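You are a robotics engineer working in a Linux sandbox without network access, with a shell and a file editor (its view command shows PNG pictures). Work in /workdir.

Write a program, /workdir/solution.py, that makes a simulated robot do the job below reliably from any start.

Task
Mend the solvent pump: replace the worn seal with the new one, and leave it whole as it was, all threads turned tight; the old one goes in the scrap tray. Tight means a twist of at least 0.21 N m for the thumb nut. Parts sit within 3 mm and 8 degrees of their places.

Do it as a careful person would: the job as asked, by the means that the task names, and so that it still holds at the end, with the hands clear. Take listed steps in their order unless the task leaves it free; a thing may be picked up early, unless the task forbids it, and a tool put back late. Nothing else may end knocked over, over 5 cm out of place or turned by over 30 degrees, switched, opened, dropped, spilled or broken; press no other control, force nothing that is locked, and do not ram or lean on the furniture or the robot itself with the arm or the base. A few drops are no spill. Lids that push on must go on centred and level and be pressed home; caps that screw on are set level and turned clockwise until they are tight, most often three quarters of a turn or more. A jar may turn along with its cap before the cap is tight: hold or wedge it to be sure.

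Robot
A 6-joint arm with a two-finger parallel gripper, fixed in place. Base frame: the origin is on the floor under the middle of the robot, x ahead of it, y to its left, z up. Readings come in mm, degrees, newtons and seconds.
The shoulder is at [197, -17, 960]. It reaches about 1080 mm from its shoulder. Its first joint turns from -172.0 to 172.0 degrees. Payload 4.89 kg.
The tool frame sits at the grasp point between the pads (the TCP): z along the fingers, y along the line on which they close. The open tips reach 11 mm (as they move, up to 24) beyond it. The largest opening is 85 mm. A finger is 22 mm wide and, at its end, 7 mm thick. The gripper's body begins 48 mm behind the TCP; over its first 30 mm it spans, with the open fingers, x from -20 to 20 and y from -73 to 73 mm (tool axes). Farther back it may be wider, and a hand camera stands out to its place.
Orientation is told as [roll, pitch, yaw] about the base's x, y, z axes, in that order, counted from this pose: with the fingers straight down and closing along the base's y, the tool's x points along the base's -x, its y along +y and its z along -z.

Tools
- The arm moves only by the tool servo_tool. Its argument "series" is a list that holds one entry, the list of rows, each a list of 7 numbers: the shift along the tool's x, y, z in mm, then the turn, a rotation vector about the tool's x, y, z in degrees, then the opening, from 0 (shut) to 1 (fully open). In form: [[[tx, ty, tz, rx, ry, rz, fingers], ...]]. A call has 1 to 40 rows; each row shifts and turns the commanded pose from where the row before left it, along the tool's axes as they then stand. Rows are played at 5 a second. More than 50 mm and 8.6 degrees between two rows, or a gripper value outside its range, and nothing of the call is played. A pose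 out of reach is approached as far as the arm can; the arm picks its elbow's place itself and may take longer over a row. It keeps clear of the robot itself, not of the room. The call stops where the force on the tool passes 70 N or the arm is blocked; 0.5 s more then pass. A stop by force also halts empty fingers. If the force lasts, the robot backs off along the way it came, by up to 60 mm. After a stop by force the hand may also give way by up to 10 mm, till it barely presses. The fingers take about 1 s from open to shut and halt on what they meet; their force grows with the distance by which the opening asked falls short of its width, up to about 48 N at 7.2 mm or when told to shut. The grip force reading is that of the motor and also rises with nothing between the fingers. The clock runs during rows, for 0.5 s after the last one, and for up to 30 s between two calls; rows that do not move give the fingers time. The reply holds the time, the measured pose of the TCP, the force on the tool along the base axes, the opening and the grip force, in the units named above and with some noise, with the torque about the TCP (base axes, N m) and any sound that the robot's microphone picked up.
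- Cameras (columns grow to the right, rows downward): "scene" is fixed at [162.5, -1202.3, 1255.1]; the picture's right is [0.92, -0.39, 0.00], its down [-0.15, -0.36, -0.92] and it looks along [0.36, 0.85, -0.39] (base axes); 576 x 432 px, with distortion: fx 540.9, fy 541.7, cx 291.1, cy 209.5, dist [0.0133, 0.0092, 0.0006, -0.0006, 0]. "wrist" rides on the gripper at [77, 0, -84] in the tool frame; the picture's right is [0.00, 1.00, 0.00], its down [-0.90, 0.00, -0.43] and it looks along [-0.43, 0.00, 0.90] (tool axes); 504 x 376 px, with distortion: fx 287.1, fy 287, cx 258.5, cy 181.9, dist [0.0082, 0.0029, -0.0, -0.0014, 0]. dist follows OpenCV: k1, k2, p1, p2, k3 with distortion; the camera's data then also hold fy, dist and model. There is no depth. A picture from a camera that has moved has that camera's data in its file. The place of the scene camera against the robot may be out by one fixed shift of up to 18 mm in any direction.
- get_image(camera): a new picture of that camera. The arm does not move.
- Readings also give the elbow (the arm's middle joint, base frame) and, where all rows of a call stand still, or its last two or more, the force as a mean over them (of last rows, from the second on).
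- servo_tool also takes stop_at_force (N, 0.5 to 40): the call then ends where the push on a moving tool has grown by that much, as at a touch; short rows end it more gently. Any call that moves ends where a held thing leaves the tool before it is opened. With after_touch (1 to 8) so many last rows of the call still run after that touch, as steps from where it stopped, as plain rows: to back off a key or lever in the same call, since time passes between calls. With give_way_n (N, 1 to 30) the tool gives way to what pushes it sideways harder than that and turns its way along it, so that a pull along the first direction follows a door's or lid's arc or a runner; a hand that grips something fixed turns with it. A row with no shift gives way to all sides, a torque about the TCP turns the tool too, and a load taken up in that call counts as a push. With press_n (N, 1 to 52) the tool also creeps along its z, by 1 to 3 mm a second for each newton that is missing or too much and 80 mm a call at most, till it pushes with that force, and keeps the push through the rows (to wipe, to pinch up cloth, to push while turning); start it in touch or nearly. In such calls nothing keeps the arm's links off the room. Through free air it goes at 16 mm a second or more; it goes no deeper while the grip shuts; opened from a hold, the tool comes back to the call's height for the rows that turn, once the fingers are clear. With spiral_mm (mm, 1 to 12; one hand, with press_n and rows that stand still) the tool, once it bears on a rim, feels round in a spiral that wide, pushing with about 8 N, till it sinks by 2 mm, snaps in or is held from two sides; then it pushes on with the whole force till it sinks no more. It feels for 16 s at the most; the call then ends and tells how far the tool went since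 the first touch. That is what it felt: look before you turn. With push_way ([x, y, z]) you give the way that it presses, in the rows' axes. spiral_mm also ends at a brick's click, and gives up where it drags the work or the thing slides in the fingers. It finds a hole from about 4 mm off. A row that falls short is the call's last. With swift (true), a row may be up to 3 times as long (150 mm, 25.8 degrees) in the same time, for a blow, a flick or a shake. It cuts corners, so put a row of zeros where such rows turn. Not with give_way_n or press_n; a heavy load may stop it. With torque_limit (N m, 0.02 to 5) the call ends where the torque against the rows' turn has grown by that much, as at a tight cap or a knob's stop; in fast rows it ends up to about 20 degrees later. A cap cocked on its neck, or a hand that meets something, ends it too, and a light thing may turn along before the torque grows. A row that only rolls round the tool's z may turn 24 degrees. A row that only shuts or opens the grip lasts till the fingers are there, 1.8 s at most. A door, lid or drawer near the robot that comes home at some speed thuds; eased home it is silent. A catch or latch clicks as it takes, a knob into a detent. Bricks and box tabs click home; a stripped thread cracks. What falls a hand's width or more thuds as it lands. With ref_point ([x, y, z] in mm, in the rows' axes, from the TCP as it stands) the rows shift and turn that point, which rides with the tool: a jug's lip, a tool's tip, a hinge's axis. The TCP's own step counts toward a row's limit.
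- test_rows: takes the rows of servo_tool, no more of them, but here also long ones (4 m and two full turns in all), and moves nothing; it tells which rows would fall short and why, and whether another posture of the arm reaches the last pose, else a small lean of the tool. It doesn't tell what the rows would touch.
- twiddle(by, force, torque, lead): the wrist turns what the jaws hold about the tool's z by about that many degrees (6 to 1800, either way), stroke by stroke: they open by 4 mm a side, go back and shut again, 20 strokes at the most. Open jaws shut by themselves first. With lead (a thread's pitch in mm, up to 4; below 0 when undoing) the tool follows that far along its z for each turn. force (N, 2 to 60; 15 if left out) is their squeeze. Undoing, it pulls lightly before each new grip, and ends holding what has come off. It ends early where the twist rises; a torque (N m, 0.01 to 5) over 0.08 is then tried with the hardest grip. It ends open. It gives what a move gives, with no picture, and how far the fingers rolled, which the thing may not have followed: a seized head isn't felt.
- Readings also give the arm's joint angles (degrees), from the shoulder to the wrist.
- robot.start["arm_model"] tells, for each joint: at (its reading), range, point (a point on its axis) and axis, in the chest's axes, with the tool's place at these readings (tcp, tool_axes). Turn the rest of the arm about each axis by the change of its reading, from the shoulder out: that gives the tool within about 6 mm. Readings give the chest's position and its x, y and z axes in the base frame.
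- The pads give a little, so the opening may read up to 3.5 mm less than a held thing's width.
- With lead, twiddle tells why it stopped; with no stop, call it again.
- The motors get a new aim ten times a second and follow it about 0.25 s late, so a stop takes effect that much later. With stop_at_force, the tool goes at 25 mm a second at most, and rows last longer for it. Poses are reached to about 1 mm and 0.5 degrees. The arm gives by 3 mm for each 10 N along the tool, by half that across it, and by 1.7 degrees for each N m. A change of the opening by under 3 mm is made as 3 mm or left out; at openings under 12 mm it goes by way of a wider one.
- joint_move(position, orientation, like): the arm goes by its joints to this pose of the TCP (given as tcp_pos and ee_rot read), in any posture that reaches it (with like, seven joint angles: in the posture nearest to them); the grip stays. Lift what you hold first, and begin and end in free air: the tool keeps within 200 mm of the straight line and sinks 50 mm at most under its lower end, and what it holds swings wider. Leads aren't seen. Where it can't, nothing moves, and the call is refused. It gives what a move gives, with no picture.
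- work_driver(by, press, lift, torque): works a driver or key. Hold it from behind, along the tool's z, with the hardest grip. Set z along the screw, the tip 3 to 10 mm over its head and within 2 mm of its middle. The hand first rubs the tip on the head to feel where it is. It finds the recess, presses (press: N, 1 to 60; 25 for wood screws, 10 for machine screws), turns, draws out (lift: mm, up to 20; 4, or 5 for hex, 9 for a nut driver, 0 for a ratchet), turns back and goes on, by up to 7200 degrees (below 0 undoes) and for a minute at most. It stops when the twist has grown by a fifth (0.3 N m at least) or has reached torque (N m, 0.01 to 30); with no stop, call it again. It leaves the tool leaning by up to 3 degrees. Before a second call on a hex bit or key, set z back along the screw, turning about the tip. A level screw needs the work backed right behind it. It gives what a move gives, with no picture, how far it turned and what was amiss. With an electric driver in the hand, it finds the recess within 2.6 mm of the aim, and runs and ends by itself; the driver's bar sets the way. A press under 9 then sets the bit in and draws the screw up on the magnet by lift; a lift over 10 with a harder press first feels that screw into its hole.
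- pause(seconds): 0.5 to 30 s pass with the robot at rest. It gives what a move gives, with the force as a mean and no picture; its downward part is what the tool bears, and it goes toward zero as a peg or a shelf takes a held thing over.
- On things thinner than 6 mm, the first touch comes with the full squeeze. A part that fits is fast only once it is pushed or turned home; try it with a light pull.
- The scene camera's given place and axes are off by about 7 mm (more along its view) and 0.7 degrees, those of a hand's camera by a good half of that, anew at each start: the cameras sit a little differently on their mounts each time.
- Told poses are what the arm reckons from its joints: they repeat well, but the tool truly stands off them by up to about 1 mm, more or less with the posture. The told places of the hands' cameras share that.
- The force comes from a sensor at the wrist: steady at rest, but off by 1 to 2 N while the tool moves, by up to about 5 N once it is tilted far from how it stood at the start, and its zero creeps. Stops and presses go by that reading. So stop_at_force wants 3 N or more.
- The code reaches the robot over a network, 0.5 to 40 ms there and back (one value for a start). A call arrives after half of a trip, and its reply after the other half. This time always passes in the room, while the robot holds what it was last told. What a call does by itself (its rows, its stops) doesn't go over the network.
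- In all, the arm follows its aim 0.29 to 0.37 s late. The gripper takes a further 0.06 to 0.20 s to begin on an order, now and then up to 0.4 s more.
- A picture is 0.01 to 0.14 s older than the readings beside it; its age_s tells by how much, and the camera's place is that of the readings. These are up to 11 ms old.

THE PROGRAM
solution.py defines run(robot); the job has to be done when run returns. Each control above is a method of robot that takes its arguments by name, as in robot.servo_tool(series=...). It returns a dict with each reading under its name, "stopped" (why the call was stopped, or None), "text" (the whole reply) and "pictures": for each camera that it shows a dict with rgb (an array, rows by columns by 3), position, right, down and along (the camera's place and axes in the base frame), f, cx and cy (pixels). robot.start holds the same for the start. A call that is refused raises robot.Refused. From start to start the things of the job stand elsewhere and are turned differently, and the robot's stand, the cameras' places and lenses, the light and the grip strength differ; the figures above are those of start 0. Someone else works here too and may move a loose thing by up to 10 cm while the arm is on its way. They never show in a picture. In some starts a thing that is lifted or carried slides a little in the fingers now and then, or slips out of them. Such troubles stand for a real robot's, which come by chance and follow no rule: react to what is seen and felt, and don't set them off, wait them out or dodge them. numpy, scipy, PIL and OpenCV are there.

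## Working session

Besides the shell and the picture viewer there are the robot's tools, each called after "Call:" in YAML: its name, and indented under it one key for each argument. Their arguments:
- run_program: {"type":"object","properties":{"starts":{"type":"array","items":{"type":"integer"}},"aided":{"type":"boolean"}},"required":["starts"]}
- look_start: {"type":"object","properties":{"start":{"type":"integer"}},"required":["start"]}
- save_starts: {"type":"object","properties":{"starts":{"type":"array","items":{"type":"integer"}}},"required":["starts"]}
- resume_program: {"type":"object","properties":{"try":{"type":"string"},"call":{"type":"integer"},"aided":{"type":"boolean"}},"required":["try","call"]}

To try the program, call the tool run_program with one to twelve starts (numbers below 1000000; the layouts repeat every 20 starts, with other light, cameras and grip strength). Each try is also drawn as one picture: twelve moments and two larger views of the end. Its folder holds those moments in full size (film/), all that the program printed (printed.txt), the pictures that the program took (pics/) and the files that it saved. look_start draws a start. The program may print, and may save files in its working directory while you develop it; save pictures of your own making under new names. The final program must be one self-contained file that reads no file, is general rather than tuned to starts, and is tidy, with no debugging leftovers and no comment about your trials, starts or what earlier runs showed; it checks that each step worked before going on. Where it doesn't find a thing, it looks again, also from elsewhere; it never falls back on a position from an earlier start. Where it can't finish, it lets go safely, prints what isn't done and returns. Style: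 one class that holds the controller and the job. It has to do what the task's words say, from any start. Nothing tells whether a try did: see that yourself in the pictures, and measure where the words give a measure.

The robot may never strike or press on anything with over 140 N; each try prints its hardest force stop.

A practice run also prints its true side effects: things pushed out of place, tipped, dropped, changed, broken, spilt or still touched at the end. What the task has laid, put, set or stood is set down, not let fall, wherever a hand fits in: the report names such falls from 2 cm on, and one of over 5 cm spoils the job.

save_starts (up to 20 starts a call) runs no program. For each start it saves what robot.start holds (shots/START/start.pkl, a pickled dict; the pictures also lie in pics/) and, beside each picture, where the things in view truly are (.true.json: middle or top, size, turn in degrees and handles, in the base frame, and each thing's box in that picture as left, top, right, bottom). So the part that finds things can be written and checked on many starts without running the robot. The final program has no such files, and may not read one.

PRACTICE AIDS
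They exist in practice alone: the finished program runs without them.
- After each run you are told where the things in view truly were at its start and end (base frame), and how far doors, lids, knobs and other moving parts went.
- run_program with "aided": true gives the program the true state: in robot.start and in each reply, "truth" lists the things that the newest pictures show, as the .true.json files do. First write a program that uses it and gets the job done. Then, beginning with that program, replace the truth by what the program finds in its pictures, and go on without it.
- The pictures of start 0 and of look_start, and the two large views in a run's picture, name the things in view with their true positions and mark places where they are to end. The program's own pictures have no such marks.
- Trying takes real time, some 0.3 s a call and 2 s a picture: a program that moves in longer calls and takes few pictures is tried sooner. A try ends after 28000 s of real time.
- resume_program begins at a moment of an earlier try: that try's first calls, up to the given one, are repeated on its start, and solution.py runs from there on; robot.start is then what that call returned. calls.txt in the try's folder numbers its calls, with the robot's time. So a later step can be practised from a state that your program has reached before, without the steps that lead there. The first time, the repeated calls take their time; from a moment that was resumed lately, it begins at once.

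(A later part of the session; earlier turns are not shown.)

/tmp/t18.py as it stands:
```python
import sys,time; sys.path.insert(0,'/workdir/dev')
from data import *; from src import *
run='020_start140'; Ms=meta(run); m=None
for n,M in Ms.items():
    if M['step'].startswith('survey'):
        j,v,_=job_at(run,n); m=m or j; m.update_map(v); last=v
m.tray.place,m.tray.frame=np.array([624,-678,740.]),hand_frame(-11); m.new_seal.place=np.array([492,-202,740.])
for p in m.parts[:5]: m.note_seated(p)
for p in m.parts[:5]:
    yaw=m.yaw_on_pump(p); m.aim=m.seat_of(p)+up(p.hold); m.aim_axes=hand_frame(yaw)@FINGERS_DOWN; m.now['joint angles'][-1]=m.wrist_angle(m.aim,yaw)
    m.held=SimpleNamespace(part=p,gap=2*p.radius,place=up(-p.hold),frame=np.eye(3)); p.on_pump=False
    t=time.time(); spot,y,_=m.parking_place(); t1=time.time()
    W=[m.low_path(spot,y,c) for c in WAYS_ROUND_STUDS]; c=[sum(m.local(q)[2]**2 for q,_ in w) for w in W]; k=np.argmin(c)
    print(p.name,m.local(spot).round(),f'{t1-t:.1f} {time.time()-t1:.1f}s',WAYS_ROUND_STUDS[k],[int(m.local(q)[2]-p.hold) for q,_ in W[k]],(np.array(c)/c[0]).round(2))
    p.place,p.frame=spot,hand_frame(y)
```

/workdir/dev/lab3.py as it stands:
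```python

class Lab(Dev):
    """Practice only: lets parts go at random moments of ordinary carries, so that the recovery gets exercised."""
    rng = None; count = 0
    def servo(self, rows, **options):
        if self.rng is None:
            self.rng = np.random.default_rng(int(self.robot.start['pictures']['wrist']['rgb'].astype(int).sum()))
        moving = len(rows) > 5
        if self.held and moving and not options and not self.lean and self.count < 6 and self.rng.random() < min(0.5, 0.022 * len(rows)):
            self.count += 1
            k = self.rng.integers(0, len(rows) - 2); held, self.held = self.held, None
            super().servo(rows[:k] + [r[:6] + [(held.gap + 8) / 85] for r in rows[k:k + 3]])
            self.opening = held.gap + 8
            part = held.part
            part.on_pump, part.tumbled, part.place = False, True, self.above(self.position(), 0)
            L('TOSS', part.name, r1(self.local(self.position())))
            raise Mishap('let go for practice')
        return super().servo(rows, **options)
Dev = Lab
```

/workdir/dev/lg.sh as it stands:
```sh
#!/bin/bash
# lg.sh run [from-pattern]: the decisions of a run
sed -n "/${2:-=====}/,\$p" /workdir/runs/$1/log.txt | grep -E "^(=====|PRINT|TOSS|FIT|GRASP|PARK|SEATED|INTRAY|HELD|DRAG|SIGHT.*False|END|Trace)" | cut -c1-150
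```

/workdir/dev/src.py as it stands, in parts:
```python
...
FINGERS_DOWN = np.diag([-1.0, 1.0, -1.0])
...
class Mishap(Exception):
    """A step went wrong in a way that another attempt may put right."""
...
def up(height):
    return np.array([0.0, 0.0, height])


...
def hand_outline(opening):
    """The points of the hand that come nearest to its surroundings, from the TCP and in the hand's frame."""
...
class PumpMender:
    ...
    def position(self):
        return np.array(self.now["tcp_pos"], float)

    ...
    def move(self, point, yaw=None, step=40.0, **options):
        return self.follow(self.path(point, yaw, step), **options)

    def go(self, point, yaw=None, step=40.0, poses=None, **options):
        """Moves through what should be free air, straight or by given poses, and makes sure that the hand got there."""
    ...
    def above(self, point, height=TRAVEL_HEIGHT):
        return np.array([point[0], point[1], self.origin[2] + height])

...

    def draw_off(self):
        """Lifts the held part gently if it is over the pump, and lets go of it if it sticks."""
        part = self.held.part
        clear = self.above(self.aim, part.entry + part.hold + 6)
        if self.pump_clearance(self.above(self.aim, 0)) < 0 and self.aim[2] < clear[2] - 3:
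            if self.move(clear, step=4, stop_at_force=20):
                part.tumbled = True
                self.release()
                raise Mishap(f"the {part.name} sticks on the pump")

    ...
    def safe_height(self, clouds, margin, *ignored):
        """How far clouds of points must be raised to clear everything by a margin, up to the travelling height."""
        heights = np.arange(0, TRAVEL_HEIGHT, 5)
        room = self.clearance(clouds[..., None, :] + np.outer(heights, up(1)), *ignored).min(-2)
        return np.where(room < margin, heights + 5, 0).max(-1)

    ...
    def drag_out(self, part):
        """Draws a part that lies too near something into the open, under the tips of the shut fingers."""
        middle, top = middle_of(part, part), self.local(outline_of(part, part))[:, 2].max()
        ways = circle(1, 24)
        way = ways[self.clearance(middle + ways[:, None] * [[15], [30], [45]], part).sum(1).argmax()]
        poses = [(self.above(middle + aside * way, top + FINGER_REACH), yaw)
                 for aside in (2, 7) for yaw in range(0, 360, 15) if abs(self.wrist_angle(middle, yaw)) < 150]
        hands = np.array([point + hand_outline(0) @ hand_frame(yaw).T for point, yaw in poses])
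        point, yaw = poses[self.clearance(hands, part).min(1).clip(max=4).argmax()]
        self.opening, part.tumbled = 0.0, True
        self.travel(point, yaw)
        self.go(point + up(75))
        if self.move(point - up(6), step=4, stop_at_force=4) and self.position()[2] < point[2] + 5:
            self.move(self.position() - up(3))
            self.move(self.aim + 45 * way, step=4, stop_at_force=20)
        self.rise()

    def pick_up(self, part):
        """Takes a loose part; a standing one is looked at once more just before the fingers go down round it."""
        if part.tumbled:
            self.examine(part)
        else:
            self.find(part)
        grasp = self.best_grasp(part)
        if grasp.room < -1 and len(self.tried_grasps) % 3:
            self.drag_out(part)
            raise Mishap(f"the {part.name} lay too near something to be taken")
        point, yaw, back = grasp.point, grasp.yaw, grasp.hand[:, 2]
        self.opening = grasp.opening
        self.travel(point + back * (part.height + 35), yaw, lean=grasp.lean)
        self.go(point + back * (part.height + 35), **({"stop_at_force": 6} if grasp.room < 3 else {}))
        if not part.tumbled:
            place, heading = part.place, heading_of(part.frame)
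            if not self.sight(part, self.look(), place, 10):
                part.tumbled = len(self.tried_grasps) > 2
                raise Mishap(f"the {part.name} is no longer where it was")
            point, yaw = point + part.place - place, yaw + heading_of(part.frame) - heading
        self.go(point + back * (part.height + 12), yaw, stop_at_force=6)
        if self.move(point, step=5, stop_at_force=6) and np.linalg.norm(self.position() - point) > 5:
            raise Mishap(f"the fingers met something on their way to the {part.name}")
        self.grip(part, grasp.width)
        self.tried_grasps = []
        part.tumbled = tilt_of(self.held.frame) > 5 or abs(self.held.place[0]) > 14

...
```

```bash
cd /workdir; python3 - <<'E'
s=open('dev/src.py').read()
def rep(a,b,n=1):
    global s
    assert s.count(a)==n,(a,s.count(a))
    s=s.replace(a,b)
rep('''        self.go(point + back * (part.height + 35), **({"stop_at_force": 6} if grasp.room < 3 else {}))
''','''        if self.descend(point + back * (part.height + 35)):
            raise Mishap(f"the hand met something over the {part.name}")
''')
rep('''        self.go(point + up(75))
        if self.move(point - up(6), step=4, stop_at_force=4) and self.position()[2] < point[2] + 5:
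''','''        if self.descend(point - up(6)) and self.position()[2] < point[2] + 5:
''')
rep('''    def draw_off(self):''','''    def descend(self, point):
        """Lowers the empty hand to a point, by feel where it is not surely clear; tells whether it met something."""
        hand = self.above(point, 0) + hand_outline(self.opening) @ FINGERS_DOWN @ self.aim_axes.T
        self.go(np.maximum(point, self.above(point, self.safe_height(hand, 8))))
        return self.aim[2] > point[2] + 3 and self.move(point, step=4, stop_at_force=4)

    def draw_off(self):''')
open('dev/src.py','w').write(s)
E
cat dev/src.py dev/aid.py dev/lab3.py > solution.py; python3 -c "import solution"; rm -f log.txt meta.jsonl fits.jsonl; python3 /tmp/t18.py
```

```text
right thumb nut [  80. -140.    0.] 0.7 0.1s [(62, -50)] [147, 147, 147, 132, 107, 82, 57, 57, 32, 29, 29] [1.   1.31 0.97 1.82]
left thumb nut [ 80. 140.   0.] 0.3 0.1s [(62, 50)] [147, 147, 147, 132, 107, 82, 57, 57, 32, 29, 29] [1.   1.31 1.82 0.97]
clamp bar [ 60. 250.   0.] 0.3 0.2s [(62, 50)] [148, 148, 148, 148, 143, 133, 108, 83, 83, 73, 48, 29, 29, 29, 29, 29, 29, 29, 29] [1.   0.91 1.23 0.85]
pump head [  10. -160.    0.] 0.4 0.3s [(62, -50)] [144, 144, 144, 144, 134, 109, 89, 89, 89, 74, 59, 39, 39, 39] [1.   1.   0.92 1.67]
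worn seal [110.  80.   0.] 0.4 0.1s [(62, 0)] [98, 98, 98, 98, 73, 73, 73, 73, 73, 48, 29] [1.   0.75 1.31 1.  ]
```

Call:
run_program:
  starts: [352,353,354,355,356,357,358,359,342,344,347,349]
  aided: true

```text
start 352: the program ran to its end; ended at 1460 s after 696 calls; force stops 0; side effects: none; picture: runs/023_start352/film.png
truly, at the start (base frame, mm): new seal middle [602.0, -286.0, 746.0], turned -74.0 degrees; pump head middle [565.0, -450.0, 831.0], turned -90.0 degrees; clamp bar middle [565.0, -450.0, 846.0], turned -90.0 degrees; thumb nut middle [565.0, -403.0, 860.0], turned -90.0 degrees; thumb nut middle [565.0, -497.0, 860.0], turned -90.0 degrees; scrap top [623.0, -594.0, 744.0], turned -121.0 degrees
truly, at the end (base frame, mm): pump head middle [564.0, -450.0, 831.0], turned -55.0 degrees; clamp bar middle [611.0, -589.0, 769.0], turned -100.0 degrees; thumb nut middle [740.0, -433.0, 747.0], turned 140.0 degrees; thumb nut middle [695.0, -360.0, 747.0], turned 75.0 degrees; worn seal middle [636.0, -630.0, 750.0], turned -4.0 degrees; scrap top [621.0, -599.0, 744.0], turned -121.0 degrees; scrap tray middle [621.0, -599.0, 752.0], turned -121.0 degrees; pump leaflet middle [924.0, -508.0, 873.0], turned -103.0 degrees
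Setback: let go for practice.
Setback: the fingers did not close on the clamp bar.
Setback: the fingers did not close on the clamp bar.
Setback: let go for practice.
Setback: let go for practice.
Setback: let go for practice.
Setback: the clamp bar is no longer where it was.
Setback: let go for practice.
Setback: the clamp bar is nowhere to be seen.
Setback: the clamp bar is nowhere to be seen.
Setback: the clamp bar is nowhere to be seen.
Setback: the clamp bar is nowhere to be seen.
Setback: the clamp bar is nowhere to be seen.
Setback: the clamp bar is nowhere to be seen.
Not done: put on the clamp bar; put on the right thumb nut; put on the left thumb nut; tighten the right thumb nut; tighten the left thumb nut.

start 353: the program ran to its end; ended at 1688 s after 726 calls; force stops 0; side effects: none; picture: runs/023_start353/film.png
truly, at the start (base frame, mm): new seal middle [780.0, -221.0, 746.0], turned 68.0 degrees; pump head middle [615.0, -350.0, 831.0], turned -90.0 degrees; clamp bar middle [615.0, -350.0, 846.0], turned -90.0 degrees; thumb nut middle [615.0, -303.0, 860.0], turned -90.0 degrees; thumb nut middle [615.0, -397.0, 860.0], turned -90.0 degrees; scrap top [649.0, -544.0, 744.0], turned -130.0 degrees
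truly, at the end (base frame, mm): pump head middle [615.0, -351.0, 831.0], turned -93.0 degrees; clamp bar middle [615.0, -351.0, 846.0], turned -90.0 degrees; thumb nut middle [615.0, -303.0, 860.0], turned 45.0 degrees; thumb nut middle [615.0, -397.0, 860.0], turned 32.0 degrees; worn seal middle [649.0, -544.0, 750.0], turned 0.0 degrees; scrap top [649.0, -544.0, 744.0], turned -130.0 degrees; scrap tray middle [649.0, -544.0, 752.0], turned -130.0 degrees; pump leaflet middle [958.0, -433.0, 873.0], turned -75.0 degrees
Setback: the right thumb nut slipped out of the fingers.
Setback: let go for practice.
Setback: the clamp bar slipped out of the fingers.
Setback: let go for practice.
Setback: let go for practice.
Setback: let go for practice.
Setback: let go for practice.
Setback: let go for practice.
Setback: the new seal slipped out of the fingers.
The pump is mended.

start 354: the program ran to its end; ended at 1158 s after 514 calls; force stops 0; side effects: none; picture: runs/023_start354/film.png
truly, at the start (base frame, mm): new seal middle [686.0, -196.0, 746.0], turned 172.0 degrees; pump head middle [565.0, -300.0, 831.0], turned -90.0 degrees; clamp bar middle [565.0, -300.0, 846.0], turned -90.0 degrees; thumb nut middle [565.0, -253.0, 860.0], turned -90.0 degrees; thumb nut middle [565.0, -347.0, 860.0], turned -90.0 degrees; scrap top [642.0, -495.0, 744.0], turned -113.0 degrees
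truly, at the end (base frame, mm): pump head middle [626.0, -59.0, 762.0], turned -150.0 degrees; clamp bar middle [785.0, -148.0, 746.0], turned -68.0 degrees; thumb nut middle [745.0, -281.0, 747.0], turned 158.0 degrees; thumb nut middle [714.0, -390.0, 747.0], turned 78.0 degrees; worn seal middle [641.0, -495.0, 750.0], turned 0.0 degrees; scrap top [642.0, -495.0, 744.0], turned -113.0 degrees; scrap tray middle [642.0, -495.0, 752.0], turned -113.0 degrees; muslin middle [784.0, -768.0, 766.0], its own corners [[734.0, -786.0, 741.0], [786.0, -880.0, 741.0], [825.0, -706.0, 772.0], [813.0, -641.0, 741.0]], 17% lying open; pump leaflet middle [910.0, -320.0, 873.0], turned -104.0 degrees; steel tray middle [585.0, -810.0, 752.0], turned -90.0 degrees
Setback: let go for practice.
Setback: let go for practice.
Setback: let go for practice.
Setback: the new seal is nowhere to be seen.
Setback: the new seal is nowhere to be seen.
Setback: the new seal is nowhere to be seen.
Setback: the new seal is nowhere to be seen.
Setback: the new seal is nowhere to be seen.
Setback: the new seal is nowhere to be seen.
Setback: the new seal is nowhere to be seen.
Setback: the new seal is nowhere to be seen.
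Not done: put on the new seal; put on the pump head; put on the clamp bar; put on the right thumb nut; put on the left thumb nut; tighten the right thumb nut; tighten the left thumb nut.

start 355: the program ran to its end; ended at 783 s after 378 calls; force stops 0; side effects: none; picture: runs/023_start355/film.png
truly, at the start (base frame, mm): new seal middle [619.0, -129.0, 746.0], turned -29.0 degrees; pump head middle [465.0, -250.0, 831.0], turned -90.0 degrees; clamp bar middle [465.0, -250.0, 846.0], turned -90.0 degrees; thumb nut middle [465.0, -203.0, 860.0], turned -90.0 degrees; thumb nut middle [465.0, -297.0, 860.0], turned -90.0 degrees; scrap top [550.0, -403.0, 744.0], turned -94.0 degrees
truly, at the end (base frame, mm): new seal middle [619.0, -129.0, 746.0], turned -29.0 degrees; pump head middle [464.0, -250.0, 831.0], turned -90.0 degrees; clamp bar middle [542.0, -300.0, 779.0], turned -46.0 degrees; thumb nut middle [476.0, -80.0, 747.0], turned 73.0 degrees; scrap top [550.0, -409.0, 744.0], turned -95.0 degrees; scrap tray middle [550.0, -409.0, 752.0], turned -95.0 degrees; muslin middle [684.0, -718.0, 766.0], its own corners [[635.0, -735.0, 741.0], [686.0, -829.0, 741.0], [726.0, -656.0, 772.0], [713.0, -590.0, 741.0]], 17% lying open; pump leaflet middle [778.0, -265.0, 873.0], turned -95.0 degrees; steel tray middle [485.0, -760.0, 752.0], turned -90.0 degrees
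Setback: let go for practice.
Setback: the right thumb nut lay too near something to be taken.
Setback: let go for practice.
Setback: the clamp bar lay too near something to be taken.
Setback: the clamp bar lay too near something to be taken.
Setback: the hand met something on its way.
Setback: the clamp bar lay too near something to be taken.
Setback: the clamp bar lay too near something to be taken.
Setback: let go for practice.
Setback: the clamp bar is nowhere to be seen.
Not done: take off the clamp bar; take off the pump head; put the worn seal in the scrap tray; put on the new seal; put on the pump head; put on the clamp bar; put on the right thumb nut; put on the left thumb nut; tighten the right thumb nut; tighten the left thumb nut.

start 356: the program ran to its end; ended at 752 s after 342 calls; force stops 0; side effects: none; picture: runs/023_start356/film.png
truly, at the start (base frame, mm): new seal middle [642.0, -126.0, 746.0], turned 100.0 degrees; pump head middle [615.0, -300.0, 831.0], turned -90.0 degrees; clamp bar middle [615.0, -300.0, 846.0], turned -90.0 degrees; thumb nut middle [615.0, -253.0, 860.0], turned -90.0 degrees; thumb nut middle [615.0, -347.0, 860.0], turned -90.0 degrees; scrap top [763.0, -549.0, 744.0], turned -123.0 degrees
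truly, at the end (base frame, mm): pump head middle [615.0, -300.0, 831.0], turned -90.0 degrees; clamp bar middle [614.0, -299.0, 846.0], turned 90.0 degrees; thumb nut middle [615.0, -253.0, 860.0], turned 40.0 degrees; thumb nut middle [615.0, -347.0, 860.0], turned 33.0 degrees; worn seal middle [759.0, -511.0, 755.0], turned -141.0 degrees; scrap top [763.0, -549.0, 744.0], turned -123.0 degrees
Setback: let go for practice.
Setback: let go for practice.
Setback: let go for practice.
Setback: let go for practice.
The pump is mended.

start 357: the program ran to its end; ended at 1072 s after 489 calls; force stops 0; side effects: none; picture: runs/023_start357/film.png
truly, at the start (base frame, mm): new seal middle [546.0, -257.0, 746.0], turned 13.0 degrees; pump head middle [465.0, -400.0, 831.0], turned -90.0 degrees; clamp bar middle [465.0, -400.0, 846.0], turned -90.0 degrees; thumb nut middle [465.0, -353.0, 860.0], turned -90.0 degrees; thumb nut middle [465.0, -447.0, 860.0], turned -90.0 degrees; scrap top [600.0, -609.0, 744.0], turned -93.0 degrees
truly, at the end (base frame, mm): pump head middle [465.0, -401.0, 831.0], turned -87.0 degrees; clamp bar middle [465.0, -400.0, 846.0], turned 90.0 degrees; thumb nut middle [465.0, -353.0, 860.0], turned 33.0 degrees; thumb nut middle [465.0, -447.0, 860.0], turned 19.0 degrees; worn seal middle [599.0, -609.0, 750.0], turned 0.0 degrees; scrap top [600.0, -609.0, 744.0], turned -93.0 degrees; pump leaflet middle [803.0, -414.0, 873.0], turned -96.0 degrees; scrap tray middle [600.0, -609.0, 752.0], turned -93.0 degrees
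Setback: the left thumb nut slipped out of the fingers.
Setback: let go for practice.
Setback: let go for practice.
Setback: let go for practice.
Setback: let go for practice.
Setback: let go for practice.
Setback: let go for practice.
The pump is mended.

start 358: the program ran to its end; ended at 1566 s after 614 calls; force stops 0; side effects: none; picture: runs/023_start358/film.png
truly, at the start (base frame, mm): new seal middle [572.0, -97.0, 746.0], turned 118.0 degrees; pump head middle [615.0, -400.0, 831.0], turned -90.0 degrees; clamp bar middle [615.0, -400.0, 846.0], turned -90.0 degrees; thumb nut middle [615.0, -353.0, 860.0], turned -90.0 degrees; thumb nut middle [615.0, -447.0, 860.0], turned -90.0 degrees
truly, at the end (base frame, mm): pump head middle [615.0, -400.0, 831.0], turned -142.0 degrees; clamp bar middle [615.0, -401.0, 846.0], turned -89.0 degrees; thumb nut middle [615.0, -353.0, 860.0], turned 43.0 degrees; thumb nut middle [615.0, -447.0, 860.0], turned 49.0 degrees; worn seal middle [620.0, -601.0, 750.0], turned 91.0 degrees; scrap top [614.0, -600.0, 744.0], turned -79.0 degrees; pump leaflet middle [925.0, -369.0, 873.0], turned -93.0 degrees; scrap tray middle [614.0, -600.0, 752.0], turned -79.0 degrees
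Setback: let go for practice.
Setback: let go for practice.
Setback: let go for practice.
Setback: let go for practice.
Setback: let go for practice.
Setback: the pump head slipped out of the fingers.
Setback: let go for practice.
The pump is mended.

start 359: the program ran to its end; ended at 1084 s after 461 calls; force stops 0; side effects: none; picture: runs/023_start359/film.png
truly, at the start (base frame, mm): new seal middle [762.0, -43.0, 746.0], turned 63.0 degrees; pump head middle [515.0, -350.0, 831.0], turned -90.0 degrees; clamp bar middle [515.0, -350.0, 846.0], turned -90.0 degrees; thumb nut middle [515.0, -303.0, 860.0], turned -90.0 degrees; thumb nut middle [515.0, -397.0, 860.0], turned -90.0 degrees; scrap top [582.0, -535.0, 744.0], turned -86.0 degrees
truly, at the end (base frame, mm): pump head middle [515.0, -351.0, 831.0], turned -90.0 degrees; clamp bar middle [515.0, -350.0, 846.0], turned -90.0 degrees; thumb nut middle [515.0, -303.0, 860.0], turned 56.0 degrees; thumb nut middle [515.0, -397.0, 860.0], turned 47.0 degrees; worn seal middle [581.0, -535.0, 750.0], turned 0.0 degrees; scrap top [582.0, -535.0, 744.0], turned -86.0 degrees; scrap tray middle [582.0, -535.0, 752.0], turned -86.0 degrees; pump leaflet middle [879.0, -394.0, 873.0], turned -77.0 degrees
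Setback: let go for practice.
Setback: let go for practice.
Setback: let go for practice.
Setback: let go for practice.
The pump is mended.

start 342: the program ran to its end; ended at 1800 s after 791 calls; force stops 0; side effects: none; picture: runs/023_start342/film.png
truly, at the start (base frame, mm): new seal middle [447.0, -232.0, 746.0], turned -41.0 degrees; pump head middle [515.0, -450.0, 831.0], turned -90.0 degrees; clamp bar middle [515.0, -450.0, 846.0], turned -90.0 degrees; thumb nut middle [515.0, -403.0, 860.0], turned -90.0 degrees; thumb nut middle [515.0, -497.0, 860.0], turned -90.0 degrees; scrap top [738.0, -695.0, 744.0], turned -79.0 degrees
truly, at the end (base frame, mm): pump head middle [515.0, -450.0, 831.0], turned -90.0 degrees; clamp bar middle [515.0, -450.0, 846.0], turned -90.0 degrees; thumb nut middle [515.0, -403.0, 860.0], turned -178.0 degrees; thumb nut middle [515.0, -497.0, 860.0], turned 22.0 degrees; worn seal middle [735.0, -694.0, 755.0], turned -46.0 degrees; scrap top [738.0, -695.0, 744.0], turned -79.0 degrees; pump leaflet middle [781.0, -349.0, 873.0], turned -75.0 degrees
Setback: let go for practice.
Setback: let go for practice.
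Setback: let go for practice.
Setback: let go for practice.
Setback: let go for practice.
Setback: let go for practice.
Setback: the fingers met something on their way to the new seal.
Setback: the fingers did not close on the left thumb nut.
Setback: the fingers did not close on the left thumb nut.
Setback: the left thumb nut does not go on.
Setback: the fingers did not close on the left thumb nut.
Setback: the left thumb nut does not go on.
Setback: the fingers did not close on the left thumb nut.
The pump is mended.

start 344: the program ran to its end; ended at 905 s after 400 calls; force stops 0; side effects: none; picture: runs/023_start344/film.png
truly, at the start (base frame, mm): new seal middle [688.0, -152.0, 746.0], turned 163.0 degrees; pump head middle [615.0, -250.0, 831.0], turned -90.0 degrees; clamp bar middle [615.0, -250.0, 846.0], turned -90.0 degrees; thumb nut middle [615.0, -203.0, 860.0], turned -90.0 degrees; thumb nut middle [615.0, -297.0, 860.0], turned -90.0 degrees; scrap top [617.0, -484.0, 744.0], turned -115.0 degrees
truly, at the end (base frame, mm): pump head middle [615.0, -250.0, 831.0], turned -90.0 degrees; clamp bar middle [615.0, -250.0, 846.0], turned 90.0 degrees; thumb nut middle [615.0, -203.0, 860.0], turned 131.0 degrees; thumb nut middle [615.0, -297.0, 860.0], turned 52.0 degrees; worn seal middle [617.0, -458.0, 750.0], turned -7.0 degrees; scrap top [617.0, -484.0, 744.0], turned -115.0 degrees; scrap tray middle [617.0, -484.0, 752.0], turned -115.0 degrees
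Setback: let go for practice.
Setback: let go for practice.
Setback: let go for practice.
Setback: let go for practice.
Setback: let go for practice.
The pump is mended.

start 347: the program ran to its end; ended at 1266 s after 560 calls; force stops 0; side effects: none; picture: runs/023_start347/film.png
truly, at the start (base frame, mm): new seal middle [771.0, -245.0, 746.0], turned 120.0 degrees; pump head middle [615.0, -300.0, 831.0], turned -90.0 degrees; clamp bar middle [615.0, -300.0, 846.0], turned -90.0 degrees; thumb nut middle [615.0, -253.0, 860.0], turned -90.0 degrees; thumb nut middle [615.0, -347.0, 860.0], turned -90.0 degrees; scrap top [767.0, -477.0, 744.0], turned -103.0 degrees; scrap tray middle [767.0, -477.0, 752.0], turned -103.0 degrees
truly, at the end (base frame, mm): pump head middle [615.0, -300.0, 831.0], turned 132.0 degrees; clamp bar middle [615.0, -301.0, 846.0], turned -90.0 degrees; thumb nut middle [615.0, -253.0, 860.0], turned 15.0 degrees; thumb nut middle [615.0, -347.0, 860.0], turned 163.0 degrees; worn seal middle [766.0, -477.0, 750.0], turned 0.0 degrees; scrap tray middle [767.0, -477.0, 752.0], turned -103.0 degrees; pump leaflet middle [963.0, -339.0, 873.0], turned -84.0 degrees
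Setback: let go for practice.
Setback: let go for practice.
Setback: let go for practice.
Setback: let go for practice.
Setback: let go for practice.
Setback: let go for practice.
The pump is mended.

start 349: the program ran to its end; ended at 1091 s after 499 calls; force stops 0; side effects: none; picture: runs/023_start349/film.png
truly, at the start (base frame, mm): new seal middle [577.0, -284.0, 746.0], turned 5.0 degrees; pump head middle [615.0, -400.0, 831.0], turned -90.0 degrees; clamp bar middle [615.0, -400.0, 846.0], turned -90.0 degrees; thumb nut middle [615.0, -353.0, 860.0], turned -90.0 degrees; thumb nut middle [615.0, -447.0, 860.0], turned -90.0 degrees; scrap top [690.0, -600.0, 744.0], turned -123.0 degrees
truly, at the end (base frame, mm): pump head middle [615.0, -400.0, 831.0], turned -90.0 degrees; clamp bar middle [615.0, -400.0, 846.0], turned -90.0 degrees; thumb nut middle [615.0, -353.0, 860.0], turned 47.0 degrees; thumb nut middle [615.0, -447.0, 860.0], turned 42.0 degrees; worn seal middle [688.0, -601.0, 750.0], turned 0.0 degrees; scrap top [690.0, -600.0, 744.0], turned -123.0 degrees; pump leaflet middle [941.0, -391.0, 873.0], turned -82.0 degrees; scrap tray middle [690.0, -600.0, 752.0], turned -123.0 degrees
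Setback: let go for practice.
Setback: the hand met something on its way.
Setback: the hand met something on its way.
Setback: the fingers met something on their way to the left thumb nut.
Setback: the hand met something on its way.
Setback: the left thumb nut lay too near something to be taken.
Setback: let go for practice.
Setback: let go for practice.
The pump is mended.
```

```bash
cd /workdir; f() { dev/lg.sh 023_start$1 "$2" | grep -v -E "^SEATED|practice" | uniq | cut -c1-125 | head -$3; }; echo 352; f 352 "put_on clamp" 24; echo 354; f 354 "put_on new" 10; echo 355; f 355 "take_off clamp" 40
```

```text
352
===== put_on clamp bar
GRASP clamp bar off [0.0, 0.0, 20.0] yaw 119 lean 0 w 28.0 cost 0.0 room 15.6
SIGHT clamp bar reach 10 False  119.5 err None
PRINT Setback: the clamp bar is no longer where it was.
GRASP clamp bar off [0.0, 0.0, 20.0] yaw -60 lean 0 w 28.0 cost 6.0 room 17.0
TOSS clamp bar [0.4, 0.0, 174.6]
FIT clamp bar reach 220 None true tilt 90 err None
PRINT Setback: the clamp bar is nowhere to be seen.
FIT clamp bar reach 220 None true tilt 90 err None
PRINT Setback: the clamp bar is nowhere to be seen.
FIT clamp bar reach 220 None true tilt 90 err None
PRINT Setback: the clamp bar is nowhere to be seen.
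FIT clamp bar reach 220 None true tilt 90 err None
PRINT Setback: the clamp bar is nowhere to be seen.
FIT clamp bar reach 220 None true tilt 90 err None
PRINT Setback: the clamp bar is nowhere to be seen.
FIT clamp bar reach 220 None true tilt 90 err None
PRINT Setback: the clamp bar is nowhere to be seen.
===== withdraw 
PRINT Not done: put on the clamp bar; put on the right thumb nut; put on the left thumb nut; tighten the right thumb nut; tig
END t 1460.0
354
===== put_on new seal
SIGHT new seal reach 130 False  -0.0 err None
SIGHT new seal reach 520 False  -0.0 err None
PRINT Setback: the new seal is nowhere to be seen.
FIT new seal reach 220 None true tilt 90 err None
PRINT Setback: the new seal is nowhere to be seen.
FIT new seal reach 220 None true tilt 90 err None
PRINT Setback: the new seal is nowhere to be seen.
FIT new seal reach 220 None true tilt 90 err None
PRINT Setback: the new seal is nowhere to be seen.
355
===== take_off clamp bar
PARK clamp bar [170.0, 0.0, 0.0] 270 0
TOSS clamp bar [77.8, 0.3, 140.4]
FIT clamp bar reach 220 ('f', [48.2, -5.5, 58.1], 'tilt', 11, 'match', 0.97) true tilt 168 err 0.5
FIT clamp bar reach 40 ('f', [48.2, -5.2, 58.5], 'tilt', 12, 'match', 0.95) true tilt 168 err 1.0
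GRASP clamp bar off [40.0, -0.0, 20.0] yaw -90 lean 0 w 28.0 cost 48.1 room -1.5
DRAG clamp bar [48.2, -5.2, 58.5]
PRINT Setback: the clamp bar lay too near something to be taken.
FIT clamp bar reach 220 ('f', [48.2, -5.6, 58.0], 'tilt', 12, 'match', 0.97) true tilt 168 err 0.4
FIT clamp bar reach 40 ('f', [48.2, -5.3, 58.3], 'tilt', 12, 'match', 0.97) true tilt 168 err 0.7
GRASP clamp bar off [-40.0, -0.0, 20.0] yaw -90 lean 0 w 28.0 cost 48.2 room -1.7
DRAG clamp bar [48.2, -5.3, 58.3]
PRINT Setback: the clamp bar lay too near something to be taken.
FIT clamp bar reach 220 ('f', [48.2, -5.7, 57.9], 'tilt', 11, 'match', 0.97) true tilt 168 err 0.3
FIT clamp bar reach 40 ('f', [48.2, -5.3, 58.1], 'tilt', 11, 'match', 0.94) true tilt 168 err 0.6
GRASP clamp bar off [-40.0, -0.0, 20.0] yaw 90 lean 0 w 28.0 cost 48.1 room -1.5
PRINT Setback: the hand met something on its way.
FIT clamp bar reach 220 ('f', [48.3, -5.4, 58.1], 'tilt', 12, 'match', 0.92) true tilt 168 err 0.5
FIT clamp bar reach 40 ('f', [48.2, -5.1, 58.2], 'tilt', 11, 'match', 0.94) true tilt 168 err 0.8
GRASP clamp bar off [40.0, -0.0, 20.0] yaw -270 lean 0 w 28.0 cost 53.9 room -1.7
DRAG clamp bar [48.2, -5.1, 58.2]
PRINT Setback: the clamp bar lay too near something to be taken.
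FIT clamp bar reach 220 ('f', [48.8, -5.5, 58.2], 'tilt', 14, 'match', 0.96) true tilt 168 err 0.7
FIT clamp bar reach 40 ('f', [48.2, -5.4, 58.3], 'tilt', 11, 'match', 0.94) true tilt 168 err 0.7
GRASP clamp bar off [25.0, 0.0, 20.0] yaw -90 lean 0 w 28.0 cost 32.8 room -3.2
DRAG clamp bar [48.2, -5.4, 58.3]
PRINT Setback: the clamp bar lay too near something to be taken.
FIT clamp bar reach 220 ('f', [48.3, -5.4, 58.2], 'tilt', 12, 'match', 0.98) true tilt 168 err 0.6
FIT clamp bar reach 40 ('f', [48.2, -5.2, 58.3], 'tilt', 11, 'match', 0.94) true tilt 168 err 0.8
GRASP clamp bar off [-25.0, 0.0, 20.0] yaw 90 lean 0 w 28.0 cost 33.1 room -3.4
PARK clamp bar [110.0, 250.0, 0.0] 330 -15
TOSS clamp bar [56.2, -13.9, 159.9]
FIT clamp bar reach 220 None true tilt 33 err None
PRINT Setback: the clamp bar is nowhere to be seen.
===== withdraw 
PRINT Not done: take off the clamp bar; take off the pump head; put the worn seal in the scrap tray; put on the new seal; put
END t 783.2
```

```bash
cd /workdir; ls; wc -l dev/src.py
```

```text
dev
pics
runs
shots
solution.py
start0
1277 dev/src.py
```

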